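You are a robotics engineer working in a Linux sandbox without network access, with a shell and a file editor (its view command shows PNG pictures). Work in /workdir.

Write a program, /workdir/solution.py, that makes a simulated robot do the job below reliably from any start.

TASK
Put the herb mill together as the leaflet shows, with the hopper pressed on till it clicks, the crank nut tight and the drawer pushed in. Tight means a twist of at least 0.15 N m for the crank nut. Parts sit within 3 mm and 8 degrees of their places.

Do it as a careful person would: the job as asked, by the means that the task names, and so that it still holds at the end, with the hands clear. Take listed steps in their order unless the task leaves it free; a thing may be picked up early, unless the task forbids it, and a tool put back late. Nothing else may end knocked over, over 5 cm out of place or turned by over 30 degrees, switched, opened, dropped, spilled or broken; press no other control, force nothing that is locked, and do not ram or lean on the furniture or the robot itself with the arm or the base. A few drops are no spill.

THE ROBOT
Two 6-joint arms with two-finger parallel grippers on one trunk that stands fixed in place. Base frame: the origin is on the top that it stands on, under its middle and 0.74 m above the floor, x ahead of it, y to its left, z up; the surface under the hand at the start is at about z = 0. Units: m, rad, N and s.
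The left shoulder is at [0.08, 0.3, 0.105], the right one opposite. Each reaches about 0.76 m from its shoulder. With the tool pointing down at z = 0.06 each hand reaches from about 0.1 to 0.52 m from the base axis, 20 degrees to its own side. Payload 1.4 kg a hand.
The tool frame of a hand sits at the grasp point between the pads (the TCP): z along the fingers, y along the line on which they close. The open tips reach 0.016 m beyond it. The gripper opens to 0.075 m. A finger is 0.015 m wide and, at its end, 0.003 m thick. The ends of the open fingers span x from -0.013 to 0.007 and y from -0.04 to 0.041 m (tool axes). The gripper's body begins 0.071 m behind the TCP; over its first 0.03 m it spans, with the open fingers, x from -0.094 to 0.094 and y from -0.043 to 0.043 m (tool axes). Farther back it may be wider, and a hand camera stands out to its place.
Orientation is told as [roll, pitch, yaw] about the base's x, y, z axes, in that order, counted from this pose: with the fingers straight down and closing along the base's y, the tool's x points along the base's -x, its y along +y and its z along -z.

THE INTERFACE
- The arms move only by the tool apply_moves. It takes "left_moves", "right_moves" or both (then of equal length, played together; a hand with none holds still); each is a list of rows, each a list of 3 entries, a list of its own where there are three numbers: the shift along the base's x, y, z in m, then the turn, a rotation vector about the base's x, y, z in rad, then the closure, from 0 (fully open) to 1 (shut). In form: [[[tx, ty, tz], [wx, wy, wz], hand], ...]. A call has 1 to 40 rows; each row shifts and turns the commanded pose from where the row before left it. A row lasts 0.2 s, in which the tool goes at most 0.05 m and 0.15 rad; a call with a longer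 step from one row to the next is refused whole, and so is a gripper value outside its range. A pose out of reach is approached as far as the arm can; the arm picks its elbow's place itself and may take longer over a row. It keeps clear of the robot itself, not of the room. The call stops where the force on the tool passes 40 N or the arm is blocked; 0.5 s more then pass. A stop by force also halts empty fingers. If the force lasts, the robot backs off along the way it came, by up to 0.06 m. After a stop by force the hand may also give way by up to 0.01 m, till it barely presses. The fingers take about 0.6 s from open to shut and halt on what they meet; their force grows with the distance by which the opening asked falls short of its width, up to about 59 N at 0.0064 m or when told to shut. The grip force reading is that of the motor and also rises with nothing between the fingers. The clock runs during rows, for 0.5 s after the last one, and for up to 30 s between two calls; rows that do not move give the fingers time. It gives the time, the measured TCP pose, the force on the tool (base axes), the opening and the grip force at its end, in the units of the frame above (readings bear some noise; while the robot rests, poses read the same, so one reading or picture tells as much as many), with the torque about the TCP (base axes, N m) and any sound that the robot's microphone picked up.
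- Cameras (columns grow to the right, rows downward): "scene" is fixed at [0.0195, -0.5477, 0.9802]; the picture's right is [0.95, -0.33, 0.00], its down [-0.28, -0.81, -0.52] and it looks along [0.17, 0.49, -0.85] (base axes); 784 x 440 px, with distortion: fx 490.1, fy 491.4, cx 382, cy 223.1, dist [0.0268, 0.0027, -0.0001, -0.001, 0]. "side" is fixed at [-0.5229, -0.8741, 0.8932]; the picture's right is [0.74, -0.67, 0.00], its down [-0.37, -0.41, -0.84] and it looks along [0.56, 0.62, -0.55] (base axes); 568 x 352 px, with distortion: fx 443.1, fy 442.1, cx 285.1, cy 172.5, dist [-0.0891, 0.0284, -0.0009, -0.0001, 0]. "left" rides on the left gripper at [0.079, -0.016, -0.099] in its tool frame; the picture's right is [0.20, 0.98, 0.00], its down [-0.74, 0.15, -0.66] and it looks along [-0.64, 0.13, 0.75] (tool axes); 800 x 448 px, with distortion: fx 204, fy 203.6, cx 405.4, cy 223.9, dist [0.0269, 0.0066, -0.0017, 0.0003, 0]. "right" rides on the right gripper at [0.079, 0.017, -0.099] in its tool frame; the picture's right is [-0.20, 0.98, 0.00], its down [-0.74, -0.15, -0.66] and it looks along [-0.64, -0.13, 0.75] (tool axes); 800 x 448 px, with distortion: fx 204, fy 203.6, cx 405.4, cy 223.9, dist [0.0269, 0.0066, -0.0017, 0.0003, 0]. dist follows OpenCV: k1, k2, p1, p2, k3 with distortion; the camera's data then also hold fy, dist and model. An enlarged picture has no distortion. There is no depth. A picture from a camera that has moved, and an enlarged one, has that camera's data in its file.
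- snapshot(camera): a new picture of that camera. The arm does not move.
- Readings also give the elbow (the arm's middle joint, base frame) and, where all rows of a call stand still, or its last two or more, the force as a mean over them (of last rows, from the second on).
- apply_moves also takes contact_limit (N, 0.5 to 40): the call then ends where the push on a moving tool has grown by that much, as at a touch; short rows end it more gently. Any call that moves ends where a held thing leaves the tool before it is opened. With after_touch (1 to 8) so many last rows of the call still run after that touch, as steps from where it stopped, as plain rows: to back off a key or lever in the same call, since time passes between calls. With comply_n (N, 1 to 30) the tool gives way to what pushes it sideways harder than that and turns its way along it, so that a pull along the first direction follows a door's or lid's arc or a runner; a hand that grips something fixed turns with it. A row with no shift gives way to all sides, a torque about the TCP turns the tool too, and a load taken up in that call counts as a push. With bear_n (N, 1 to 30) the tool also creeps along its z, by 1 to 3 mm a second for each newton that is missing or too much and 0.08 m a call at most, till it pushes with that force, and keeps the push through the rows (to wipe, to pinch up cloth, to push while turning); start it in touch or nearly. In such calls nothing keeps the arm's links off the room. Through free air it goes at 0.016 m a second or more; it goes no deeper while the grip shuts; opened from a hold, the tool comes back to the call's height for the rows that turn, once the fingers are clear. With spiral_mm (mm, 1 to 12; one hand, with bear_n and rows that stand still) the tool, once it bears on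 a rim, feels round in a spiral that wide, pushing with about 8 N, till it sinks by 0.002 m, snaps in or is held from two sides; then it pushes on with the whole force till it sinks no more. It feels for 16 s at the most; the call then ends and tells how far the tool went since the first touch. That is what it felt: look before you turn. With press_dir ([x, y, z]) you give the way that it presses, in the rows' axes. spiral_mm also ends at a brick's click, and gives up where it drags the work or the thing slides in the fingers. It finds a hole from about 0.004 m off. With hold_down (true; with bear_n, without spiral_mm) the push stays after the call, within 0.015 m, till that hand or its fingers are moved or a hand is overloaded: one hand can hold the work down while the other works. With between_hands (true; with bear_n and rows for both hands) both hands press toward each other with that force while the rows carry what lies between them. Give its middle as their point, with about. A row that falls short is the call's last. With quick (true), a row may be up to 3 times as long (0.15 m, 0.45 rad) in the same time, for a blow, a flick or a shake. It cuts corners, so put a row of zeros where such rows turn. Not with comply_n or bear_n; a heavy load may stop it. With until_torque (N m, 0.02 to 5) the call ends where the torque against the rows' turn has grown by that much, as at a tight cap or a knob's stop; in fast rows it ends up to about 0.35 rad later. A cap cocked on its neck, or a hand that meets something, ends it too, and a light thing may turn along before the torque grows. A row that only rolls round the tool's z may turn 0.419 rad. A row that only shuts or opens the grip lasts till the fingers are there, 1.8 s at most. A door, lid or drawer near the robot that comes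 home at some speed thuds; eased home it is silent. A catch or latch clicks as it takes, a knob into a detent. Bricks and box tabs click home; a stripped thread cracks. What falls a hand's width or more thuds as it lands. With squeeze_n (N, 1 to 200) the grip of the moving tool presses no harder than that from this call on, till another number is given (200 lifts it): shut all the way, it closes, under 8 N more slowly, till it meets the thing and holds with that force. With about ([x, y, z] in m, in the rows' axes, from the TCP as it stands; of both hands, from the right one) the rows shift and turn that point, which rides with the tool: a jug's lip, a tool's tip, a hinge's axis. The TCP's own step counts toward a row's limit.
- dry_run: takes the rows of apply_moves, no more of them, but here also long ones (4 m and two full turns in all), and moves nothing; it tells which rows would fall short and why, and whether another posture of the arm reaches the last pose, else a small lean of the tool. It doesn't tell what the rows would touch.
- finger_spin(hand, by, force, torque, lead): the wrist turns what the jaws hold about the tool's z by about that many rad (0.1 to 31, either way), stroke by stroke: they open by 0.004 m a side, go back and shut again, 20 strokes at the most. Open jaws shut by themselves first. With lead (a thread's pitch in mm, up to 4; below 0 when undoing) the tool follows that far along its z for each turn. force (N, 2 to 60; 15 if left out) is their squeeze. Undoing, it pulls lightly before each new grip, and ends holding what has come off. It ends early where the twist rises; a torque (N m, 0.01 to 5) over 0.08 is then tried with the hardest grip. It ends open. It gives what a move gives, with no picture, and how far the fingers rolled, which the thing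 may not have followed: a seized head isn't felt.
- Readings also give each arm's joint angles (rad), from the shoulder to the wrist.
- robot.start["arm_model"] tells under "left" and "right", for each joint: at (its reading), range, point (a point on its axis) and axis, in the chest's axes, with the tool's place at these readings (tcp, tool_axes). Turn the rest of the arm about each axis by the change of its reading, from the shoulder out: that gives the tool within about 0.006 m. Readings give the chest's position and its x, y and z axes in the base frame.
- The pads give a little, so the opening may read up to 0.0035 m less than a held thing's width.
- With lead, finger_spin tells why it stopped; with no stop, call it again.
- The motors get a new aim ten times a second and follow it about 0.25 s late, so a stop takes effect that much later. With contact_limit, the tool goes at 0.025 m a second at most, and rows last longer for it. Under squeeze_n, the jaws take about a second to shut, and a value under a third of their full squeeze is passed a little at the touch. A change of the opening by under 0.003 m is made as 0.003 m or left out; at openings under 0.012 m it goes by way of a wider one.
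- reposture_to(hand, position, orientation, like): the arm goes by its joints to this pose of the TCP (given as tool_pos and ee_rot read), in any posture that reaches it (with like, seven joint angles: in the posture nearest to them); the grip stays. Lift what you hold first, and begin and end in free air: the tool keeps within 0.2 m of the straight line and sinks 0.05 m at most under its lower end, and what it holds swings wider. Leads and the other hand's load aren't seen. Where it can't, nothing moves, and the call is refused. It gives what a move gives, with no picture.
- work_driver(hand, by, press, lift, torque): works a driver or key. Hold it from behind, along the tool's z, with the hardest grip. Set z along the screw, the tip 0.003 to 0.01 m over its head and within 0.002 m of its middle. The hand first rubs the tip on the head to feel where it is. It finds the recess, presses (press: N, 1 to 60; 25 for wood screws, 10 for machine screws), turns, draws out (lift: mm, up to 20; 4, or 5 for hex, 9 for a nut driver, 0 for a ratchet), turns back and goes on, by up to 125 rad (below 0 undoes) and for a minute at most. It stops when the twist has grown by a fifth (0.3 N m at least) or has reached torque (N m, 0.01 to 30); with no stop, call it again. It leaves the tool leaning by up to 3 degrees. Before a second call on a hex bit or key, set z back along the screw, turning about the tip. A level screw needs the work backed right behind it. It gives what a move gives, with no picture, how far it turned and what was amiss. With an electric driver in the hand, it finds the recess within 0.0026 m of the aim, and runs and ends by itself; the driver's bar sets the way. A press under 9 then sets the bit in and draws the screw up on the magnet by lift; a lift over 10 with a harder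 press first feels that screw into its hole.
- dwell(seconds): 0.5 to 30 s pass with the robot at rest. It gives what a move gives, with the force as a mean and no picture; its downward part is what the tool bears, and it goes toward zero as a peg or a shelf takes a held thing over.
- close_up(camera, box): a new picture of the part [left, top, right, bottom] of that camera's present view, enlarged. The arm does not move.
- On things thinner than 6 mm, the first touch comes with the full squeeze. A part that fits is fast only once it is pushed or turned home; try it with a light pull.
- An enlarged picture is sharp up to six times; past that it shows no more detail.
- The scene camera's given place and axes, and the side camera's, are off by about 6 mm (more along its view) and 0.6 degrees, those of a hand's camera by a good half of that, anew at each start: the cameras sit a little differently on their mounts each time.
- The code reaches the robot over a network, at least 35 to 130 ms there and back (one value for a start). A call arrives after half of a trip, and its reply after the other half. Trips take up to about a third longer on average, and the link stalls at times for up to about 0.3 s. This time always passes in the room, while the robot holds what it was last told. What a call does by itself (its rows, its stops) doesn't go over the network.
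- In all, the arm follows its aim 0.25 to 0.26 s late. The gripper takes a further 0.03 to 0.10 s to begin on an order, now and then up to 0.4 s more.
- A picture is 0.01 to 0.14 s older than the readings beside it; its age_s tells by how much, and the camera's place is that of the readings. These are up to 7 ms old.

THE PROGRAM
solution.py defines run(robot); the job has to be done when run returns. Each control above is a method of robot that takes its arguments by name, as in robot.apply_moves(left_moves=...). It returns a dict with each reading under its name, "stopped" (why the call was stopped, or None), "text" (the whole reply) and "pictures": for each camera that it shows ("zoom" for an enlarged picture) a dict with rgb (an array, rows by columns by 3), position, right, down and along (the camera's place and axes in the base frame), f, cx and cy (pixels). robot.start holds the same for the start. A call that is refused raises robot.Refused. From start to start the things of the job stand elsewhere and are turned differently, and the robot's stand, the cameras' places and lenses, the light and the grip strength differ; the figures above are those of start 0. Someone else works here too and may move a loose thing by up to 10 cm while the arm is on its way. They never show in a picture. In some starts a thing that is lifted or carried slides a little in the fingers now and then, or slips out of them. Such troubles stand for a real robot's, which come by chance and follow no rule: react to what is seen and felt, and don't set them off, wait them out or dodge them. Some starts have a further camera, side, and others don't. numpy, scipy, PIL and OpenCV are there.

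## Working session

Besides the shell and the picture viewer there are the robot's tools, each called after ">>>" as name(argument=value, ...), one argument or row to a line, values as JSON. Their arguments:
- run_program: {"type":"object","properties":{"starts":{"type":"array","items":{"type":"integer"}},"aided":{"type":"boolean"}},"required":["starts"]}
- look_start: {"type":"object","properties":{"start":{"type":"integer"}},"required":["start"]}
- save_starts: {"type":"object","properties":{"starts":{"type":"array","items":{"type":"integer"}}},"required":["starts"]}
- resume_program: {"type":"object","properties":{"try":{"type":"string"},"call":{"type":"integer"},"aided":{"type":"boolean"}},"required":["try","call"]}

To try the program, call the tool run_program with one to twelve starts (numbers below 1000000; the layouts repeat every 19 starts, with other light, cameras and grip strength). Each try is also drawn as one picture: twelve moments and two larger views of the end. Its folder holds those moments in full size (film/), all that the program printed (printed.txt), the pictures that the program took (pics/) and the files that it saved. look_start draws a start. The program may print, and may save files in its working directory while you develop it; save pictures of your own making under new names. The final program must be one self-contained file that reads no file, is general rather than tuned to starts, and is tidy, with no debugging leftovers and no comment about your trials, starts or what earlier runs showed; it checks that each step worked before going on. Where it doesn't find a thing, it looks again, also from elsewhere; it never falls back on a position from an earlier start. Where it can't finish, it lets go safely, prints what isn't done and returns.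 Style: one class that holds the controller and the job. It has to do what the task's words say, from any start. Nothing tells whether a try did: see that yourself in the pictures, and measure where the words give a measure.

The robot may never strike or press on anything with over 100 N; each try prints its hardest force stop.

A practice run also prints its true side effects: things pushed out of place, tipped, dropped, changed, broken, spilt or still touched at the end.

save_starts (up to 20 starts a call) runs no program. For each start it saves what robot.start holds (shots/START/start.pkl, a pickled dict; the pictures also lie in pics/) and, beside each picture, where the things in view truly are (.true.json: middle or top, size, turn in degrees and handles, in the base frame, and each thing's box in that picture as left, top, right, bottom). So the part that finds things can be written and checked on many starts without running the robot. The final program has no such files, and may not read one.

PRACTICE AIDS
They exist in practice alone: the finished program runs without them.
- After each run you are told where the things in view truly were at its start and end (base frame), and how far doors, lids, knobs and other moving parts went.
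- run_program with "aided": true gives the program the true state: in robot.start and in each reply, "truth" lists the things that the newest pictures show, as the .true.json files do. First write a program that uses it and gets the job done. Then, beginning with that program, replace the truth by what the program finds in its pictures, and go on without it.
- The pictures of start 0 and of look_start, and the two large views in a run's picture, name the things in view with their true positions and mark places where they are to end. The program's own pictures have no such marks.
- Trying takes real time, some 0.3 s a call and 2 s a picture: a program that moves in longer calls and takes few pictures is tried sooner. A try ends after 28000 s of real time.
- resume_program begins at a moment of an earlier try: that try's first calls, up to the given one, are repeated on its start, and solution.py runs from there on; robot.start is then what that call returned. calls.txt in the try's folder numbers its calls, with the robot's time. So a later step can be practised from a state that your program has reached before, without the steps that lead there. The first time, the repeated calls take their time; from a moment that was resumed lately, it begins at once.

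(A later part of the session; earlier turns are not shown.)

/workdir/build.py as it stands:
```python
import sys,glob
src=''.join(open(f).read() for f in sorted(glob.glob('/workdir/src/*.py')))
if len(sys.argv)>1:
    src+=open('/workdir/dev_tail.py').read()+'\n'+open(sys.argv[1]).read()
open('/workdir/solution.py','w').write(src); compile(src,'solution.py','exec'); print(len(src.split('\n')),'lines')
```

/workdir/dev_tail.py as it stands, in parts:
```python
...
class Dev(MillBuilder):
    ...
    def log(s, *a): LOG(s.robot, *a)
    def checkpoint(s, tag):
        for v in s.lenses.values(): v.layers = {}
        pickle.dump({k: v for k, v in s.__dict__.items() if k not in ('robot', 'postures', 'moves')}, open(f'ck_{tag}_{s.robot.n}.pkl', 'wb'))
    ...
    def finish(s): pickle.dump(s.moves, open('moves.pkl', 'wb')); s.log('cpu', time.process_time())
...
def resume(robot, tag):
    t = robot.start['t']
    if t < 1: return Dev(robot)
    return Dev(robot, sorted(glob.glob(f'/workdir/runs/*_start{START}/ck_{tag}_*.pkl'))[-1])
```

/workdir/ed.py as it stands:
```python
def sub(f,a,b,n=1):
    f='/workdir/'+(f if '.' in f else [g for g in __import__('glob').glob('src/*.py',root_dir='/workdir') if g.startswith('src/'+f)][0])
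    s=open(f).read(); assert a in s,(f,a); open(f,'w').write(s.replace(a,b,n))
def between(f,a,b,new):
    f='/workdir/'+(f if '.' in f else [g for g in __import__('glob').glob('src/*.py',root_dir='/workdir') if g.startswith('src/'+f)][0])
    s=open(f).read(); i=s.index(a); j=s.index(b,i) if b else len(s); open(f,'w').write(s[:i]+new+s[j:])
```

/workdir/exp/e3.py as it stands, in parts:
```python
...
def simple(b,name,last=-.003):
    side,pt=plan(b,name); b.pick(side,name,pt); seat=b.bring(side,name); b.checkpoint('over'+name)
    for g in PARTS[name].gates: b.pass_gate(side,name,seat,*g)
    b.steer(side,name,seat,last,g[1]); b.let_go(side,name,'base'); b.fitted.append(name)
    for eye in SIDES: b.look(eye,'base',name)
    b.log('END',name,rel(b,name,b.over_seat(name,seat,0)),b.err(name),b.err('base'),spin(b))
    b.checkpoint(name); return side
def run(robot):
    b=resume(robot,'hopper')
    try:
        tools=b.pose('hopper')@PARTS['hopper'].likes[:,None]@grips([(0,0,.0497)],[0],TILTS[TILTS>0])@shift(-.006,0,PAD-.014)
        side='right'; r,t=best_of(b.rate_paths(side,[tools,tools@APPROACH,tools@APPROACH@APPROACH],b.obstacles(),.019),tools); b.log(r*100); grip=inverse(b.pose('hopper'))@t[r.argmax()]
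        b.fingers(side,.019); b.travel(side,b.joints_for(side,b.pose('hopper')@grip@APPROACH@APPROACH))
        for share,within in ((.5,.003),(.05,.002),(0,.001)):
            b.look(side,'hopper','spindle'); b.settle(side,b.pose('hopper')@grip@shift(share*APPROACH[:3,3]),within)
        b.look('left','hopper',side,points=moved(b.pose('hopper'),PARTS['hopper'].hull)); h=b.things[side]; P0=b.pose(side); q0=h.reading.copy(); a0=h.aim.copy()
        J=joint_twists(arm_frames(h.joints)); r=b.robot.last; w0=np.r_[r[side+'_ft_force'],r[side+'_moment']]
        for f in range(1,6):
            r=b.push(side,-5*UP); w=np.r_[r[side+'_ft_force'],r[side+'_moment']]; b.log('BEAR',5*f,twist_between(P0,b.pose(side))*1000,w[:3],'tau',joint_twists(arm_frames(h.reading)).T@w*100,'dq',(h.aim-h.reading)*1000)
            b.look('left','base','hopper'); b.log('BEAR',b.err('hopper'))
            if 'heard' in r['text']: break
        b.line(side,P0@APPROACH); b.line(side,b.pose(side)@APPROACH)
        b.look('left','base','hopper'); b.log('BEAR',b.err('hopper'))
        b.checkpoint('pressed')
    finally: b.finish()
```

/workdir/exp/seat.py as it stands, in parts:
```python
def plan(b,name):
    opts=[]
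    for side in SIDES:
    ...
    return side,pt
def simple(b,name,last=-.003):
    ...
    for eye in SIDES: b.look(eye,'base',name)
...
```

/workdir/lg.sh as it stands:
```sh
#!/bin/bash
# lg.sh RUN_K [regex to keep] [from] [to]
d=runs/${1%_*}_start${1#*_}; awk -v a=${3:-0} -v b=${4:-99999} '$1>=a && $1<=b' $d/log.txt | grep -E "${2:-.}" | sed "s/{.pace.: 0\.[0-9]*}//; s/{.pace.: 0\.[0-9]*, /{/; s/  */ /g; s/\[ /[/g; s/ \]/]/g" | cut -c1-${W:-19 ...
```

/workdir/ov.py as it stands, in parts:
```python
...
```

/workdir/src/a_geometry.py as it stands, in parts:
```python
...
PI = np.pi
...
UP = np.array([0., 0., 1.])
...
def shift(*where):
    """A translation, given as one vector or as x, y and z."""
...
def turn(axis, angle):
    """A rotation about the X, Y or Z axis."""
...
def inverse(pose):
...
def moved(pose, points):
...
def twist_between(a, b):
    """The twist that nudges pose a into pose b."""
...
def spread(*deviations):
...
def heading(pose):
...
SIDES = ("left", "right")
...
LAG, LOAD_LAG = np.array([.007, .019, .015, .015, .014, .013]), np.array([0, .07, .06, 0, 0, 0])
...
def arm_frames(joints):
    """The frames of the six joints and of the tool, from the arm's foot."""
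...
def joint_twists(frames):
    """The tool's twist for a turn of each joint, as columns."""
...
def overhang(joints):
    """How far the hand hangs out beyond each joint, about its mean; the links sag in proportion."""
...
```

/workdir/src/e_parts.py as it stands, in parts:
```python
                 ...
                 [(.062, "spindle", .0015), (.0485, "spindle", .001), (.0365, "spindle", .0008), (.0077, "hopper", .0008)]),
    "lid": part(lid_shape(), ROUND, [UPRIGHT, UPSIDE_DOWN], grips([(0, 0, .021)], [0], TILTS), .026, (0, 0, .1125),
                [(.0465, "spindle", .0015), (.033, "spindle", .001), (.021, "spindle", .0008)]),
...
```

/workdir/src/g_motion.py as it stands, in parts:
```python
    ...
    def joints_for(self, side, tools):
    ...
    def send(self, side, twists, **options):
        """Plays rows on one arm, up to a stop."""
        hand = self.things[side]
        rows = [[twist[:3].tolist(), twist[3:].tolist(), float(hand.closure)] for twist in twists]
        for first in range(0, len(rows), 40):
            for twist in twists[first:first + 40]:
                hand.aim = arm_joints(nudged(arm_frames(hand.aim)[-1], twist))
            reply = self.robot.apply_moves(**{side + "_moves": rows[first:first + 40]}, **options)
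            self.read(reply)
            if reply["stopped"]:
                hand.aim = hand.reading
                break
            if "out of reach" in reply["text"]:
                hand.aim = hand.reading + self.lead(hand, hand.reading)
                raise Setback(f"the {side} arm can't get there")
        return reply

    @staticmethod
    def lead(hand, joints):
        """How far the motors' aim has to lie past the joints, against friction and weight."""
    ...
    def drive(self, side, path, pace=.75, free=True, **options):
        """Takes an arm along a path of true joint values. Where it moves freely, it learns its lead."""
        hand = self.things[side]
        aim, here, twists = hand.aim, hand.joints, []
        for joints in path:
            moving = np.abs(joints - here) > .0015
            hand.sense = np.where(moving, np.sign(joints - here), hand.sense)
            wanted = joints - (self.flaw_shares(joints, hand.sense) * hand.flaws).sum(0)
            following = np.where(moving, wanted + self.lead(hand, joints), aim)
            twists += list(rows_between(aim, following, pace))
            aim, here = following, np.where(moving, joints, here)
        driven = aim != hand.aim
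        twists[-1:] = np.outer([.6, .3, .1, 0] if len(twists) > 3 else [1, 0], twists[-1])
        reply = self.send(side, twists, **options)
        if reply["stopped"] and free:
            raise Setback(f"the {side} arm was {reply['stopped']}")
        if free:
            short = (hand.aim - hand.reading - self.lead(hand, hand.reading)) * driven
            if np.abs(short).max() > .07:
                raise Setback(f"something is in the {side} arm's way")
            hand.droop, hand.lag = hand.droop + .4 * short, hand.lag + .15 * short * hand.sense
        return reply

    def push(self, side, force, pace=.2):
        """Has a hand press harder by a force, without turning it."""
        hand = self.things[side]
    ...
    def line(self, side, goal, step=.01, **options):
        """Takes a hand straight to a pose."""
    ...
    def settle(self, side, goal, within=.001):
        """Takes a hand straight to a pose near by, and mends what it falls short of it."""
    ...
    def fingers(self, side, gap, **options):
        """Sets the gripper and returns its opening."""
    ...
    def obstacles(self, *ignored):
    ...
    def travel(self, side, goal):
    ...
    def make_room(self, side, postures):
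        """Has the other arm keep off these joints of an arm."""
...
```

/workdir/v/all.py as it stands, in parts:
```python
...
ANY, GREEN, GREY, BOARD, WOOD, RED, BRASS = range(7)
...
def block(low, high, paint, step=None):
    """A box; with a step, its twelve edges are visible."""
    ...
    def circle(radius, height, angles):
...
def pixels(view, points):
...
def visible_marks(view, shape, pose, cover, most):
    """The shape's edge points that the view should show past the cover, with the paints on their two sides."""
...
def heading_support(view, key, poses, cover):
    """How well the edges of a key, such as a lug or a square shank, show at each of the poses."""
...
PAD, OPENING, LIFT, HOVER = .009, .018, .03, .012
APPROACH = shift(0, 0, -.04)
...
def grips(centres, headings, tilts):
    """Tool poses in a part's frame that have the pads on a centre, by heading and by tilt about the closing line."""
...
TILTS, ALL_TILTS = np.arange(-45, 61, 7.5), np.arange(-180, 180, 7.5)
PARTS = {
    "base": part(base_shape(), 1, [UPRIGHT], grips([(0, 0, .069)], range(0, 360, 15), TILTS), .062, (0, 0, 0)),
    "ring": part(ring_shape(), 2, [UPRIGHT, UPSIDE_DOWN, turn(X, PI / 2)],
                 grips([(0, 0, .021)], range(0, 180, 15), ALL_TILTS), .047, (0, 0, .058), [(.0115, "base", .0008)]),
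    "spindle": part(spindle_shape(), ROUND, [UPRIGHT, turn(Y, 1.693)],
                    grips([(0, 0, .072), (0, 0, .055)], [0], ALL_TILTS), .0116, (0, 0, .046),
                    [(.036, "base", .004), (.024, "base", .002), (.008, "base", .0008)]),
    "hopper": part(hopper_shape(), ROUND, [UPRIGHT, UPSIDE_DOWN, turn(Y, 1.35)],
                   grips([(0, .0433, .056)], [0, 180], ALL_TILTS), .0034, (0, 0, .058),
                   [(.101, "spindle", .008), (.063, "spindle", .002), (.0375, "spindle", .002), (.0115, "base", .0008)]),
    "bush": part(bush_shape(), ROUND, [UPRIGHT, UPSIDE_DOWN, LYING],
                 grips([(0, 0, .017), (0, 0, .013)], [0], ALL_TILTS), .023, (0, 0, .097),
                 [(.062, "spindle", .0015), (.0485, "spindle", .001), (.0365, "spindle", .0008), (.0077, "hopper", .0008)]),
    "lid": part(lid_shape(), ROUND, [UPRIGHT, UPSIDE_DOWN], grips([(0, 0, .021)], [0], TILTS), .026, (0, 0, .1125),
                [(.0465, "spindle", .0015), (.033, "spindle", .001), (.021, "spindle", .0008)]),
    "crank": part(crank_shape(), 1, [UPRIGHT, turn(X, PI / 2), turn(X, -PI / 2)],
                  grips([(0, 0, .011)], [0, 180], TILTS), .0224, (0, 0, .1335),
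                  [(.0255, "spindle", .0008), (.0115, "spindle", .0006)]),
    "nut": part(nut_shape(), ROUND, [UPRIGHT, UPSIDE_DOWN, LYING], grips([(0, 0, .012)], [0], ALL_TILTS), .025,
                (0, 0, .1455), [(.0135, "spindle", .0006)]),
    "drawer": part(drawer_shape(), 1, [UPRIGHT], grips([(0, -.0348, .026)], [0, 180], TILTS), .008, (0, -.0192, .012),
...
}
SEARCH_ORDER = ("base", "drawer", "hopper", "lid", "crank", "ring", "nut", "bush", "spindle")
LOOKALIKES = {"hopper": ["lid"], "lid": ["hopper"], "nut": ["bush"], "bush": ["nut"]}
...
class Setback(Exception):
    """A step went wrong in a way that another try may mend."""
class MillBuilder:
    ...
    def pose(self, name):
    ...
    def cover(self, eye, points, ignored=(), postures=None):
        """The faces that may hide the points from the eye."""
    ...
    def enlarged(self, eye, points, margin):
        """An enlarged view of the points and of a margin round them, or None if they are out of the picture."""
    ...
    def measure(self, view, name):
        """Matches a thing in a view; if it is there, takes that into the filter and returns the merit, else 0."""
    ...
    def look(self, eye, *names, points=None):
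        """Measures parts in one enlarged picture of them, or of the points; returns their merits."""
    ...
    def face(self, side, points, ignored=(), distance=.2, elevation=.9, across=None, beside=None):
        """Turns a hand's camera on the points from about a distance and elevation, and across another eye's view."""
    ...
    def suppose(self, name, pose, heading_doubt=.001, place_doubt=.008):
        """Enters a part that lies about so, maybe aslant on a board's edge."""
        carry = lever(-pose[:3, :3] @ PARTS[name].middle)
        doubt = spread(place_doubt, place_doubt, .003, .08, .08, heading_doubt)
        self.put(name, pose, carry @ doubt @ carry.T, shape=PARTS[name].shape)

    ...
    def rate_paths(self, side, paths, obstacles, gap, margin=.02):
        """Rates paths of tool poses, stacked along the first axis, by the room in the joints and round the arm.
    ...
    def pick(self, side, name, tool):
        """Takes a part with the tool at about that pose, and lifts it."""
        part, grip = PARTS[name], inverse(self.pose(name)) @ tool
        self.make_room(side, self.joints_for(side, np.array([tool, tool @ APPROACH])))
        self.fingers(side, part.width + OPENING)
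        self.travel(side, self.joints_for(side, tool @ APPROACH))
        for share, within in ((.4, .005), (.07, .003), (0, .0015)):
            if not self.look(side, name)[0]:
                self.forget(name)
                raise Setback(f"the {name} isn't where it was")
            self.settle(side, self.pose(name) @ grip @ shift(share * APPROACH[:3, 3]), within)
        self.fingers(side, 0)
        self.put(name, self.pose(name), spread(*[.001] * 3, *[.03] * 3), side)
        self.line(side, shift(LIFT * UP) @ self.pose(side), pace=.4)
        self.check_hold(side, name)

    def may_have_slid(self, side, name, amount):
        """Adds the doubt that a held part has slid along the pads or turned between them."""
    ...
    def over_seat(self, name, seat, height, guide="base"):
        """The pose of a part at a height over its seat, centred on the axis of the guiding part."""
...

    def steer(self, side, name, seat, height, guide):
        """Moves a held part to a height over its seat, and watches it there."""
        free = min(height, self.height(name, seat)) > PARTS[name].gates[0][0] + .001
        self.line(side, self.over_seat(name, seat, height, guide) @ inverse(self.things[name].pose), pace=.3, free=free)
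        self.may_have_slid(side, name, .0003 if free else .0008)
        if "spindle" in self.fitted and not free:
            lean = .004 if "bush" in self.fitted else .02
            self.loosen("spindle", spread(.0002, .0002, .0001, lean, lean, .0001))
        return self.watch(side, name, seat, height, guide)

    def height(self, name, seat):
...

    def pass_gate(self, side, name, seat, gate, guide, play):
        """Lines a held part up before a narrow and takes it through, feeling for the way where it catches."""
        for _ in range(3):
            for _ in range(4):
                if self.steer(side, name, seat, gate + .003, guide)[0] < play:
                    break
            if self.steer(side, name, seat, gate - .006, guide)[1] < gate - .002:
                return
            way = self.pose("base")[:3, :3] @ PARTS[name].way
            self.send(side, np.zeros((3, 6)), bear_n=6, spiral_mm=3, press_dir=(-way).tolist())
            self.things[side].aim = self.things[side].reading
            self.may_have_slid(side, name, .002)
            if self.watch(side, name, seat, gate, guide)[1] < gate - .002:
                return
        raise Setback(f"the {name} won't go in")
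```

```bash
cd /workdir; cat > t_e.py <<'E'
from ed import *
sub('exp/r3.py',"J=joint_twists(arm_frames(h.joints)); r=b.robot.last; w0=np.r_[r[side+'_ft_force'],r[side+'_moment']]","")
sub('exp/r3.py',"        b.checkpoint('pressed')\n","""        b.checkpoint('pressed'); rng=np.random.default_rng(0); centre=h.reading+h.droop
        for top,n,hold in ((1.5,8,1),(1.5,6,2),(2.2,12,1),(1.4,10,2)):
            E=[]
            for k in range(7):
                c=centre+rng.normal(size=6)*.004; band=LAG+LOAD_LAG*overhang(c); qs=[h.aim]+[c+band*a*(-1)**i for i,a in enumerate(np.linspace(top,.6,n)) for _ in range(hold)]+[c,c]
                P=arm_frames(np.array(qs))[-1]; b.send(side,twist_between(P[:-1],P[1:])); E.append(np.r_[h.reading-c,twist_between(arm_frames(c)[-1],arm_frames(h.reading)[-1])[:3]]*1000)
            b.log('BEAR dither',top,n,hold,'mean',np.mean(E,0),'sd',np.std(E,0))
""")
E
python3 t_e.py; cat exp/seat.py exp/r3.py > exp/e3.py; python3 build.py exp/e3.py
```

```text
1729 lines
```

>>> resume_program(
  try="025_start0",
  call=226,
  aided=true,
)

```text
start 0: the program crashed; ended at 321 s after 25 calls; force stops 0; side effects: none; picture: runs/028_start0/film.png
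truly, at the start (base frame, m): mill base middle [0.356, -0.025, 0.035], turned -60.0 degrees; ring burr middle [0.2, 0.041, 0.012], turned -126.0 degrees; burr spindle middle [0.13, 0.167, 0.056], turned 5.0 degrees; bearing bush middle [0.327, -0.212, 0.018], turned -63.0 degrees; hopper lid middle [0.378, -0.376, 0.019], turned 75.0 degrees; mill crank middle [0.145, -0.132, 0.017], turned 58.0 degrees; mill drawer middle [0.37, 0.364, 0.027], turned 150.0 degrees; mill hopper middle [0.253, 0.221, 0.038], turned -71.0 degrees; crank nut middle [0.293, -0.415, 0.015], turned -161.0 degrees; parts board middle [0.316, 0.277, 0.009], turned -90.0 degrees; parts board middle [0.318, -0.303, 0.004], turned -90.0 degrees; leaflet middle [0.578, -0.012, 0.133], turned -90.0 degrees
truly, at the end (base frame, m): mill base middle [0.356, -0.025, 0.035], turned -60.0 degrees; ring burr middle [0.366, -0.019, 0.07], turned 121.0 degrees; burr spindle middle [0.366, -0.019, 0.106], turned -25.0 degrees; bearing bush middle [0.327, -0.212, 0.018], turned -63.0 degrees; hopper lid middle [0.378, -0.376, 0.019], turned 75.0 degrees; mill crank middle [0.145, -0.132, 0.017], turned 58.0 degrees; mill drawer middle [0.37, 0.364, 0.027], turned 150.0 degrees; mill hopper middle [0.366, -0.019, 0.089], turned -106.0 degrees; crank nut middle [0.293, -0.415, 0.015], turned -161.0 degrees; leaflet middle [0.578, -0.012, 0.133], turned -90.0 degrees; parts board middle [0.318, -0.303, 0.004], turned -90.0 degrees; parts board middle [0.316, 0.277, 0.009], turned -90.0 degrees
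Traceback (most recent call last):
  File "solution.py", line 1726, in run
    P=arm_frames(np.array(qs))[-1]; b.send(side,twist_between(P[:-1],P[1:])); E.append(np.r_[h.reading-c,twist_between(arm_frames(c)[-1],arm_frames(h.reading)[-1])[:3]]*1000)
                                    ~~~~~~^^^^^^^^^^^^^^^^^^^^^^^^^^^^^^^^^^
  File "solution.py", line 1050, in send
    reply = self.robot.apply_moves(**{side + "_moves": rows[first:first + 40]}, **options)
  File "solution.py", line 1615, in f
    s.n += 1; r = getattr(s._r, k)(**a); s.t = r.get('t', s.t); s.last = r
                  ~~~~~~~~~~~~~~~~^^^^^
Refused: row 2 steps farther than a row can; nothing moved
```

```bash
cd /workdir; W=220 ./lg.sh 028_0 'BEAR|REPLY' 235 | sed 's/ sd \[[^]]*\] px//'
```

```text
 238 307.9 BEAR 5 [-1.6 -2.3 -3.4 -11.1 5.4 -4.4] [2.5 1.2 4.2] tau [-31. -158.7 -199.5 -92.5 2.1 -11.3] dq [1.1 -0.3 25.7 22. 11.1 7.3]
 239 307.9 BEAR [1.1 -2.7 1.2] tilt 0/0 yaw -31/-105.0
 240 309.8 BEAR 10 [-2.2 -2.8 -4.9 -13.3 6.6 -4.7] [4. 1.8 10.] tau [-57. -380. -421.8 -167.5 -3.8 -12.8] dq [0.7 25.2 39.1 58.8 21.1 7.5]
 241 309.8 BEAR [1.1 -2.7 1.2] tilt 0/0 yaw -31/-105.0
 242 311.6 BEAR 15 [-2.9 -3.2 -5.7 -15.7 10.2 -5.5] [3.1 1.8 12.8] tau [-29.7 -493.3 -498.7 -174. -19.8 -12.3] dq [0.4 49. 57.4 89.9 32.2 6.6]
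 243 311.6 BEAR [1. -2.7 1.1] tilt 0/0 yaw -31/-105.0
 244 313.4 BEAR 20 [-4. -4.5 -6.9 -21.3 17.3 -3.6] [0.8 0.2 15.5] tau [-15.3 -603.9 -519.2 -127.9 -29.9 -4.] dq [1.4 70.9 77.6 114.9 44.7 9.3]
 245 313.4 BEAR [1. -2.7 1.1] tilt 0/0 yaw -31/-105.0
 246 315.2 BEAR 25 [-5.9 -5.3 -9.9 -27.1 23.6 -5.3] [0.2 -0.7 20.2] tau [-22.5 -792.1 -649.5 -140.5 -35.9 -7.5] dq [-0.5 95. 87.6 148.5 54. 6.2]
 247 315.2 BEAR [1. -2.8 1.1] tilt 0/0 yaw -31/-105.0
 250 320.2 BEAR [0.9 -2.8 1.1] tilt 0/0 yaw -31/-106.0
```

```bash
cd /workdir; cat > t_e.py <<'E'
from ed import *
sub('exp/r3.py',"band=LAG+LOAD_LAG*overhang(c);","band=(LAG+LOAD_LAG*overhang(c))*[1,1,-1,1,1,1];")
sub('exp/r3.py',"range(1,6)","range(1,9)")
sub('exp/r3.py',"(2.2,12,1)","(1.9,12,1)")
E
python3 t_e.py; cat exp/seat.py exp/r3.py > exp/e3.py; python3 build.py exp/e3.py;  python3 ov.py 028_0 2 600 237 247
```

```text
1729 lines
```

View /workdir/v/a.png

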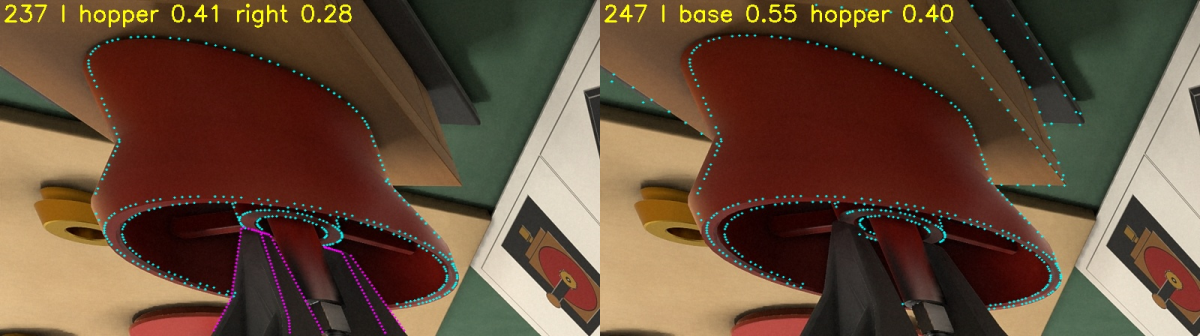

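>>> resume_program(
  try="025_start0",
  call=226,
  aided=true,
)

```text
start 0: the program ran to its end; ended at 426 s after 58 calls; force stops 0; side effects: none; picture: runs/029_start0/film.png
truly, at the start (base frame, m): mill base middle [0.356, -0.025, 0.035], turned -60.0 degrees; ring burr middle [0.2, 0.041, 0.012], turned -126.0 degrees; burr spindle middle [0.13, 0.167, 0.056], turned 5.0 degrees; bearing bush middle [0.327, -0.212, 0.018], turned -63.0 degrees; hopper lid middle [0.378, -0.376, 0.019], turned 75.0 degrees; mill crank middle [0.145, -0.132, 0.017], turned 58.0 degrees; mill drawer middle [0.37, 0.364, 0.027], turned 150.0 degrees; mill hopper middle [0.253, 0.221, 0.038], turned -71.0 degrees; crank nut middle [0.293, -0.415, 0.015], turned -161.0 degrees; parts board middle [0.316, 0.277, 0.009], turned -90.0 degrees; parts board middle [0.318, -0.303, 0.004], turned -90.0 degrees; leaflet middle [0.578, -0.012, 0.133], turned -90.0 degrees
truly, at the end (base frame, m): mill base middle [0.356, -0.025, 0.035], turned -60.0 degrees; ring burr middle [0.366, -0.019, 0.07], turned 121.0 degrees; burr spindle middle [0.366, -0.019, 0.106], turned -25.0 degrees; bearing bush middle [0.327, -0.212, 0.018], turned -63.0 degrees; hopper lid middle [0.378, -0.376, 0.019], turned 75.0 degrees; mill crank middle [0.145, -0.132, 0.017], turned 58.0 degrees; mill drawer middle [0.37, 0.364, 0.027], turned 150.0 degrees; mill hopper middle [0.366, -0.019, 0.088], turned -105.0 degrees; crank nut middle [0.293, -0.415, 0.015], turned -161.0 degrees; leaflet middle [0.578, -0.012, 0.133], turned -90.0 degrees; parts board middle [0.318, -0.303, 0.004], turned -90.0 degrees; parts board middle [0.316, 0.277, 0.009], turned -90.0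 degrees
```

```bash
cd /workdir; W=220 ./lg.sh 029_0 'BEAR|REPLY' 244 | sed 's/ sd \[[^]]*\] px//'
```

```text
 244 313.6 BEAR 10 [0. -1. -4.1 -11.2 6.8 -5.] [-1.8 -2.2 8.7] tau [-13.2 -352.9 -221.2 -3.1 -17.1 2.3] dq [1. 55.6 19.6 57.7 24.5 5.3]
 245 313.6 BEAR [1. -2.6 1.] tilt 0/0 yaw -31/-105.0
 246 315.3 BEAR 15 [-0.4 -1.2 -5.3 -16.3 11.9 -5.2] [-1.6 -3.3 10.9] tau [-51.3 -438.5 -276.4 -3.1 -8.8 0.8] dq [0.4 75.4 42.6 85.4 35.1 5.1]
 247 315.3 BEAR [1. -2.6 1.] tilt 0/0 yaw -31/-105.0
 248 317.1 BEAR 20 [-1.4 -2. -6.7 -24.4 21.3 -4.4] [-4. -3. 17.6] tau [23.8 -705.4 -451. -9.7 -49.5 10.6] dq [0.1 93.3 68.3 105.9 46.5 5.8]
 249 317.1 BEAR [0. -2.6 1.] tilt 0/0 yaw -31/-105.0
 250 318.9 BEAR 25 [-2.7 -2.9 -10.5 -32.7 29.8 -5.1] [-0.5 -1.6 20.7] tau [-29.3 -815.5 -627.3 -106.5 -39.8 -1.8] dq [-0.8 112.9 81.7 136.2 56.6 4.7]
 251 318.9 BEAR [0. -2.5 1.] tilt 0/0 yaw -31/-105.0
 252 320.6 REPLY ['heard: snap']
 252 320.6 BEAR 30 [-3.2 -3.8 -14.4 -41.3 40.3 -3.9] [-2.4 -1.9 24.1] tau [17. -957.6 -696.9 -92.6 -57.3 -1.9] dq [0.3 127.8 101. 160.9 69. 6.6]
 253 320.6 BEAR [1. -2.5 1.9] tilt 0/0 yaw -31/-105.0
 256 325.9 BEAR [1. -2.5 1.9] tilt 0/0 yaw -31/-105.0
 263 344.3 BEAR dither 1.5 8 1 mean [7.4 3.9 6.2 -6.2 9. 4.6 -0.4 1.5 -3.2] sd [2.3 2.2 3.5 3.3 1.6 1. 1.2 1. 1.2]
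 270 367.9 BEAR dither 1.5 6 2 mean [6.1 1.1 7.4 -4.3 8.2 3.5 -0.9 0.7 -2.7] sd [1. 2.6 2. 1.2 0.9 0.9 0.4 0.5 0.4]
 277 391.5 BEAR dither 1.9 12 1 mean [7.2 4.8 7.6 -4.4 7.8 4. -0.9 1.3 -4.] sd [2.1 3.1 3.6 4.4 1.2 2. 1.1 0.9 1.3]
 284 426.3 BEAR dither 1.4 10 2 mean [5.2 -1.2 10.9 -6.5 7.1 2.3 -1. 0.4 -2.7] sd [0.6 1.7 2. 1.7 2.1 2.8 0.2 0.4 0.3]
```

```bash
cd /workdir
cat > t_e.py <<'E'
from ed import *
sub('e','.0116, (0, 0, .046),','.0116, (0, 0, .0492),')
sub('e','[(.036, "base", .004), (.024, "base", .002), (.008, "base", .0008)]','[(.033, "base", .004), (.021, "base", .002), (.005, "base", .001)]')
sub('e','[(.101, "spindle", .008), (.063, "spindle", .002), (.0375, "spindle", .002), (.0115, "base", .0008)]','[(.104, "spindle", .008), (.066, "spindle", .003), (.041, "spindle", .002), (.0115, "base", .001)]')
sub('e','[(.062, "spindle", .0015), (.0485, "spindle", .001), (.0365, "spindle", .0008), (.0077, "hopper", .0008)]','[(.065, "spindle", .0015), (.051, "spindle", .001), (.0397, "spindle", .001), (.0077, "hopper", .001)]')
sub('e','[(.0465, "spindle", .0015), (.033, "spindle", .001), (.021, "spindle", .0008)]','[(.0497, "spindle", .0015), (.0357, "spindle", .001), (.0242, "spindle", .001)]')
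sub('e','(0, 0, .1335)','(0, 0, .1367)'); sub('e','(0, 0, .1455)','(0, 0, .1487)')
between('i','    def pass_gate',None,'''    def pass_gate(self, side, name, seat, gate, guide, play):
        """Lines a held part up before a narrow and takes it through, feeling for the way where it catches."""
        way = PARTS[name].way
        angles = np.arange(1, 25)[:, None] * PI / 4
        circling = np.sin(angles / 6) * (np.cos(angles) * [1, 0, 0] + np.sin(angles) * np.cross(way, [1, 0, 0]))
        for radius in (.002, .003, .004):
            for _ in range(4):
                if self.steer(side, name, seat, gate + .003, guide)[0] < play:
                    break
            if self.steer(side, name, seat, gate - .006, guide)[1] < gate - .002:
                return
            if self.steer(side, name, seat, gate - .007, guide, radius * circling)[1] < gate - .002:
                return
        raise Setback(f"the {name} won't go in")

    def reach_to(self, side, name, grip, gap, back=APPROACH):
        """Brings a hand from behind to a pose in a part's frame, looking at the part on the way."""
        self.make_room(side, self.joints_for(side, self.pose(name) @ grip @ np.array([np.eye(4), back])))
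        self.fingers(side, gap)
        self.travel(side, self.joints_for(side, self.pose(name) @ grip @ back))
        for share, within in ((.4, .005), (.07, .003), (0, .0015)):
            if not self.look(side, name)[0]:
                raise Setback(f"the {name} isn't where it was")
            self.settle(side, self.pose(name) @ grip @ shift(share * back[:3, 3]), within)

    def press_hopper(self):
        """Presses on the hopper's hub, with the fingertips astride the spindle, till it clicks."""
        back, choices = APPROACH @ APPROACH, []
        tools = self.pose("hopper") @ PARTS["hopper"].likes[:, None] @ HUB_PRESSES
        for side in SIDES:
            ratings = self.rate_paths(side, [tools, tools @ APPROACH, tools @ back], self.obstacles(), HUB_GAP)
            choices.append((ratings.max(), side, tools.reshape(-1, 4, 4)[ratings.argmax()]))
        _, side, tool = max(choices, key=lambda choice: choice[0])
        self.reach_to(side, "hopper", inverse(self.pose("hopper")) @ tool, HUB_GAP, back)
        tool, clicked = self.pose(side), False
        for force in (15, 10, 5, 5, 5):
            reply = self.push(side, -force * UP)
            clicked = any(sound in reply["text"] for sound in ("snap", "click"))
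            if clicked or reply["stopped"]:
                break
        self.line(side, shift(.003 * UP) @ tool, pace=.3, free=False)
        self.line(side, tool @ back)
        return clicked
''')
between('i','        part, grip = PARTS[name], inverse(self.pose(name)) @ tool','        self.fingers(side, 0)','''        self.reach_to(side, name, inverse(self.pose(name)) @ tool, PARTS[name].width + OPENING)
''')
between('i','    def steer(self','        self.may_have_slid(side, name, .0003','''    def steer(self, side, name, seat, height, guide, detour=None):
        """Moves a held part to a height over its seat, maybe by way of shifts aside, and watches it there."""
        free = min(height, self.height(name, seat)) > PARTS[name].gates[0][0] + .001
        tool = self.over_seat(name, seat, height, guide) @ inverse(self.things[name].pose)
        if detour is None:
            self.line(side, tool, pace=.3, free=free)
        else:
            self.drive(side, self.joints_for(side, shift(detour @ self.pose("base")[:3, :3].T) @ tool), free=False)
''')
sub('e','SEARCH_ORDER =','HUB_PRESSES, HUB_GAP = grips([(0, 0, .0497)], [0], TILTS[TILTS > 0]) @ shift(-.006, 0, PAD - .014), .019\nSEARCH_ORDER =')
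between('g','        if free:\n            short','        return reply\n\n    def push','''        short = (hand.aim - hand.reading - self.lead(hand, hand.reading)) * driven
        if free and np.abs(short).max() > .07:
            raise Setback(f"something is in the {side} arm's way")
        if free:
            hand.droop, hand.lag = hand.droop + .4 * short, hand.lag + .15 * short * hand.sense
        elif not reply["stopped"]:
            hand.droop = hand.droop + .3 * np.clip(short, -.01, .01)
''')
sub('h','''        doubt = spread(place_doubt, place_doubt, .003, .08, .08, heading_doubt)
''','''        aslant = .03 if name == "base" else 1
        doubt = spread(place_doubt, place_doubt, .003 * aslant, .08 * aslant, .08 * aslant, heading_doubt)
''')
E
python3 t_e.py; cat > exp/r3.py <<'E'
def run(robot):
    b=resume(robot,'hopper')
    try:
        b.log('END click',b.press_hopper()); b.checkpoint('clicked')
        for name in ('bush','lid'): simple(b,name)
    finally: b.finish()
E
cat exp/seat.py exp/r3.py > exp/e3.py; python3 build.py exp/e3.py
```

```text
1739 lines
```

>>> resume_program(
  try="025_start0",
  call=226,
  aided=true,
)

```text
start 0: the program ran to its end; ended at 435 s after 149 calls; force stops 0; side effects: none; picture: runs/030_start0/film.png
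truly, at the start (base frame, m): mill base middle [0.356, -0.025, 0.035], turned -60.0 degrees; ring burr middle [0.2, 0.041, 0.012], turned -126.0 degrees; burr spindle middle [0.13, 0.167, 0.056], turned 5.0 degrees; bearing bush middle [0.327, -0.212, 0.018], turned -63.0 degrees; hopper lid middle [0.378, -0.376, 0.019], turned 75.0 degrees; mill crank middle [0.145, -0.132, 0.017], turned 58.0 degrees; mill drawer middle [0.37, 0.364, 0.027], turned 150.0 degrees; mill hopper middle [0.253, 0.221, 0.038], turned -71.0 degrees; crank nut middle [0.293, -0.415, 0.015], turned -161.0 degrees; parts board middle [0.316, 0.277, 0.009], turned -90.0 degrees; parts board middle [0.318, -0.303, 0.004], turned -90.0 degrees; leaflet middle [0.578, -0.012, 0.133], turned -90.0 degrees
truly, at the end (base frame, m): mill base middle [0.356, -0.025, 0.035], turned -60.0 degrees; burr spindle middle [0.367, -0.019, 0.106], turned -25.0 degrees; bearing bush middle [0.367, -0.019, 0.106], turned -44.0 degrees; hopper lid middle [0.367, -0.019, 0.123], turned 134.0 degrees; mill crank middle [0.145, -0.132, 0.017], turned 58.0 degrees; mill drawer middle [0.37, 0.364, 0.027], turned 150.0 degrees; mill hopper middle [0.366, -0.019, 0.088], turned -105.0 degrees; crank nut middle [0.293, -0.415, 0.015], turned -161.0 degrees; leaflet middle [0.578, -0.012, 0.133], turned -90.0 degrees; parts board middle [0.316, 0.277, 0.009], turned -90.0 degrees; parts board middle [0.318, -0.303, 0.004], turned -90.0 degrees
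```

```bash
cd /workdir; W=170 ./lg.sh 030_0 'PLAN|WATCH|REPLY|END' | sed 's/ sd \[[^]]*\]//'
```

```text
 237 309.9 REPLY ['heard: snap']
 239 316.1 END click True
 239 316.1 PLAN bush 0.825795654407531 left tilt 37.50000000000001
 260 346.3 WATCH bush h 77.0 -> 85.6 aside 1.7 off [-1.3 0.1 8.6 1.9 12.9 -6.3] gap 22.0 tip [-1. -0.7 161.2]
 263 348.3 WATCH bush h 68.0 -> 68.8 aside 1.6 off [-0. -1.4 0.8 -8.6 2.7 3.5] gap 22.0 tip [-0.9 -0.8 161.2]
 266 349.8 WATCH bush h 68.0 -> 68.5 aside 0.6 off [-0. -0.5 0.5 -7.1 -0.3 0.8] gap 22.0 tip [-0.9 -0.8 161.3]
 269 351.2 WATCH bush h 59.0 -> 63.4 aside 2.0 off [0.5 -1.5 4.4 -13.4 -14.9 -0.8] gap 22.0 tip [-0.5 -0.9 161.3]
 272 357.7 WATCH bush h 58.0 -> 58.8 aside 1.8 off [0.9 -1.3 0.8 -7.4 -6.6 -1.3] gap 22.0 tip [-0.1 -0.9 161.4]
 275 359.0 WATCH bush h 54.0 -> 56.8 aside 2.0 off [0.9 -1.6 2.8 -4.4 -2.8 0.9] gap 22.0 tip [0.2 -1. 161.4]
 278 360.6 WATCH bush h 54.0 -> 55.9 aside 1.8 off [0.6 -1.5 1.9 7.7 -0.5 -4.9] gap 22.0 tip [-0. -1.1 161.4]
 281 362.1 WATCH bush h 54.0 -> 53.2 aside 1.4 off [-0.3 -1.3 -0.8 -3.9 -0.2 -0.9] gap 22.0 tip [0.4 -1.2 161.4]
 284 363.5 WATCH bush h 54.0 -> 52.2 aside 1.7 off [-1.5 0.5 -1.8 3.2 4.2 -2.9] gap 22.0 tip [0.7 -1.1 161.5]
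 287 365.2 WATCH bush h 45.0 -> 45.0 aside 1.0 off [0.3 -0.8 -0. 1.8 0.2 -3.8] gap 22.0 tip [0.5 -1.1 161.5]
 290 366.6 WATCH bush h 42.7 -> 43.2 aside 1.3 off [1. -0.8 0.5 2.5 -2.1 1.] gap 22.0 tip [-0. -1.1 161.6]
 293 368.0 WATCH bush h 42.7 -> 43.1 aside 1.6 off [0.3 -1.4 0.4 -2.1 5. 4.9] gap 22.0 tip [0.1 -1.1 161.7]
 296 369.4 WATCH bush h 42.7 -> 43.2 aside 1.3 off [0. -1.2 0.5 -0.7 4. -1.4] gap 22.0 tip [0.1 -1.1 161.8]
 299 370.8 WATCH bush h 42.7 -> 42.9 aside 0.5 off [0.4 -0.1 0.2 1.4 -0.4 -3.4] gap 22.0 tip [0.1 -1.2 161.8]
 302 372.3 WATCH bush h 33.7 -> 33.9 aside 0.8 off [0.5 0.3 0.2 5. -4.5 1.9] gap 22.0 tip [0.4 -1.3 161.8]
 305 374.1 WATCH bush h 10.7 -> 13.0 aside 2.5 off [0.7 2.2 2.3 0.9 -10.3 -2.2] gap 22.0 tip [-0.8 0.3 162.6]
 308 375.8 WATCH bush h 10.7 -> 9.5 aside 3.7 off [-2.5 2.4 -1.2 5.5 11.7 1.8] gap 22.0 tip [-0.8 0.3 162.5]
 311 377.4 WATCH bush h 10.7 -> 10.8 aside 0.7 off [0.4 0.5 0.1 4.7 0.9 -2.9] gap 22.0 tip [-0.9 0.3 162.5]
 314 378.9 WATCH bush h 1.7 -> 7.6 aside 0.4 off [0.2 -0.3 5.9 1.1 -0.7 4.2] gap 22.0 tip [-0.9 0.4 162.5]
 317 385.3 WATCH bush h 0.7 -> 7.4 aside 0.5 off [-0. -0.2 6.7 -9.7 -9.4 3.4] gap 22.0 tip [-0.9 0.4 162.4]
 320 386.9 WATCH bush h 10.7 -> 7.7 aside 0.7 off [-0.6 0.2 -3. 2.7 -0.9 0.2] gap 22.0 tip [-0.9 0.4 162.4]
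 323 388.5 WATCH bush h 1.7 -> 1.5 aside 0.8 off [0.3 0.4 -0.2 -9.8 -15.1 -5.2] gap 22.0 tip [-0.9 0.4 162.4]
 326 390.1 WATCH bush h -3.0 -> 1.3 aside 1.3 off [0.7 0.3 4.2 -14.2 -20.2 -0.8] gap 22.0 tip [-0.9 0.4 162.4]
 330 393.8 END bush off [0.2 1.2 0.5 36.1 6.4 1.3] [0. -3.5 2.7] tilt 2/0 yaw 14/-44.0 [-1.2 -4.8 1.8] tilt 1/0 yaw -61/-60.0 tip [-0.9 0.5
 330 393.8 PLAN lid 0.9018749489683586 right tilt 30.000000000000004
 347 418.4 WATCH lid h 61.7 -> 69.5 aside 1.4 off [1.2 0.3 7.8 -6.1 1.7 4.9] gap 23.9 tip [-2.2 -1.1 162.2]
 350 420.2 WATCH lid h 52.7 -> 51.8 aside 1.3 off [-0.1 -1.2 -0.9 -3. 6.7 -2.2] gap 23.9 tip [-2.4 -1.2 162.2]
 353 421.7 WATCH lid h 43.7 -> 43.6 aside 0.8 off [-0. -0.7 -0.1 1.1 4. -6.9] gap 23.9 tip [-2.6 -1.2 162.2]
 356 423.1 WATCH lid h 38.7 -> 38.8 aside 0.6 off [0.4 -0.3 0.1 -0.8 0.6 -2.1] gap 23.9 tip [-2.7 -1.3 162.2]
 359 424.5 WATCH lid h 29.7 -> 29.0 aside 0.8 off [-0.3 -0.7 -0.7 -3.4 2.3 -2.] gap 23.9 tip [-2.1 -0.8 162.3]
 362 425.9 WATCH lid h 27.2 -> 26.6 aside 2.2 off [-1.6 1.3 -0.5 2.1 2.9 5.2] gap 23.9 tip [-2.2 -1.5 162.3]
 365 427.6 WATCH lid h 27.2 -> 27.1 aside 1.0 off [-0.8 0.4 -0.1 -1.3 -2.1 4.6] gap 23.9 tip [-2. -1.3 162.3]
 368 429.1 WATCH lid h 18.2 -> 20.4 aside 0.6 off [0.3 -0.4 2.2 0.3 -5.1 -0.8] gap 23.9 tip [-2.3 -1.4 162.4]
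 371 431.1 WATCH lid h -3.0 -> 1.4 aside 1.1 off [0.4 0.7 4.4 8.6 -9.8 -3.9] gap 23.9 tip [-2.1 -1.8 162.3]
 375 435.0 END lid off [-0.2 0.7 -0.3 3.5 -15.8 -4.8] [-0.6 -3.7 1.6] tilt 0/0 yaw 59/134.0 [-1.4 -4.7 1.7] tilt 1/0 yaw -61/-60.0 tip [-2. -1
```

```bash
cd /workdir; cat > exp/r3.py <<'E'
def run(robot):
    b=resume(robot,'lid'); key=block([-.0036,-.0036,.0875],[.0036,.0036,.099],ANY,.0005); ims=[]; out=[]
    try:
        for k,(side,el) in enumerate((('right',.5),('left',.5),('right',.9),('left',.9),('left',.2),('right',.2))):
            pts=moved(b.pose('spindle'),np.outer([.085,.1,.113],UP)); b.face(side,pts,['spindle'],distance=.11,elevation=el)
            b.look(side,'lid'); v=b.enlarged(side,pts,.006); b.measure(v,'spindle'); v.pose=b.pose(side+' camera')
            P=b.pose('spindle'); a=np.radians(np.arange(-70,20,2)); poses=P@turn(Z,a-heading(P)); cov=b.cover(v.pose[:3,3],pts,['spindle']); r=heading_support(v,key,poses,cov); out.append((v,P,cov))
            b.log('END',side,el,norm(v.pose[:3,3]-pts[1]),np.degrees(a[r.argmax()]),np.round(r[::2]).astype(int))
            im=v.rgb[...,::-1].copy(); m=visible_marks(v,key,poses[r.argmax()],cov,200)
            for u in pixels(v,moved(poses[r.argmax()],m.points)): cv2.circle(im,tuple(int(round(x)) for x in u),1,(255,255,0),-1)
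            ims.append(im[100:350,275:525]); v.layers={}
        cv2.imwrite('shank.png',np.hstack(ims)); pickle.dump(out,open('shank.pkl','wb'))
    finally: b.finish()
E
sed -i 's/TILTS), .026, (0, 0, .1125)/TILTS), .025, (0, 0, .1125)/' src/e_parts.py; cat exp/seat.py exp/r3.py > exp/e3.py; python3 build.py exp/e3.py
```

```text
1746 lines
```

>>> resume_program(
  try="030_start0",
  call=375,
)

```text
start 0: the program ran to its end; ended at 454 s after 18 calls; force stops 0; side effects: none; picture: runs/031_start0/film.png
truly, at the start (base frame, m): mill base middle [0.356, -0.025, 0.035], turned -60.0 degrees; ring burr middle [0.2, 0.041, 0.012], turned -126.0 degrees; burr spindle middle [0.13, 0.167, 0.056], turned 5.0 degrees; bearing bush middle [0.327, -0.212, 0.018], turned -63.0 degrees; hopper lid middle [0.378, -0.376, 0.019], turned 75.0 degrees; mill crank middle [0.145, -0.132, 0.017], turned 58.0 degrees; mill drawer middle [0.37, 0.364, 0.027], turned 150.0 degrees; mill hopper middle [0.253, 0.221, 0.038], turned -71.0 degrees; crank nut middle [0.293, -0.415, 0.015], turned -161.0 degrees; parts board middle [0.316, 0.277, 0.009], turned -90.0 degrees; parts board middle [0.318, -0.303, 0.004], turned -90.0 degrees; leaflet middle [0.578, -0.012, 0.133], turned -90.0 degrees
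truly, at the end (base frame, m): mill base middle [0.356, -0.025, 0.035], turned -60.0 degrees; burr spindle middle [0.367, -0.019, 0.106], turned -25.0 degrees; bearing bush middle [0.367, -0.019, 0.106], turned -44.0 degrees; hopper lid middle [0.367, -0.019, 0.123], turned 134.0 degrees; mill crank middle [0.145, -0.132, 0.017], turned 58.0 degrees; mill drawer middle [0.37, 0.364, 0.027], turned 150.0 degrees; mill hopper middle [0.366, -0.019, 0.088], turned -105.0 degrees; crank nut middle [0.293, -0.415, 0.015], turned -161.0 degrees; leaflet middle [0.578, -0.012, 0.133], turned -90.0 degrees; parts board middle [0.316, 0.277, 0.009], turned -90.0 degrees; parts board middle [0.318, -0.303, 0.004], turned -90.0 degrees
```

```bash
cd /workdir; W=170 ./lg.sh 031_0 'REPLY|END|match.*spindle' | sed 's/ sd \[[^]]*\]//'
```

```text
 378 438.0 match right spindle score 0.81 sur 9 n 90 d [-3.4 -2.9 1.1 -9.4 19.7 -4.6] px/mm 11.7
 378 438.0 END right 0.5 0.12570676527474417 -24.000000000000004 [26 20 23 31 45 57 67 68 67 67 72 72 72 64 52 50 51 52 51 49 43 37 28]
 381 439.9 match left spindle score 0.70 sur 7 n 74 d [-1.2 2.5 -0.1 2.2 9.4 0.1] px/mm 8.9
 381 439.9 END left 0.5 0.21654615933898852 2.0 [18 15 16 17 34 53 63 62 56 51 57 53 52 43 42 47 53 60 65 61 46 30 21]
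 384 442.9 match right spindle score 0.89 sur 8 n 93 d [-2.8 -1.4 1.5 -9.2 22.3 -4.8] px/mm 12.1
 384 442.9 END right 0.9 0.14510308254498813 -28.0 [18 24 32 42 47 49 48 46 46 51 63 65 62 55 50 49 49 48 42 35 27 19 13]
 387 446.5 match left spindle score 0.78 sur 10 n 94 d [-4.8 5.5 2.7 19.9 14. -0.1] px/mm 10.3
 387 446.5 END left 0.9 0.18218604550233253 -29.999999999999996 [35 41 48 49 50 42 32 46 62 74 78 73 65 53 42 34 32 27 27 27 26 29 33]
 390 450.1 match left spindle score 0.55 sur 0 n 84 d [0.1 -0.1 0. 1. 0.1 0.1] px/mm 9.2
 390 450.1 END left 0.2 0.1696600816854222 -28.0 [38 45 53 49 39 26 21 26 41 53 65 62 46 38 31 30 31 32 31 31 31 33 36]
 393 453.4 match right spindle score 0.50 sur 4 n 74 d [-0.5 1.2 -0.5 6.4 6.5 -0.1] px/mm 9.3
 393 453.4 END right 0.2 0.09559493700271714 -26.0 [44 44 43 41 36 39 51 54 39 39 51 58 55 50 44 43 43 42 41 40 41 41 42]
```

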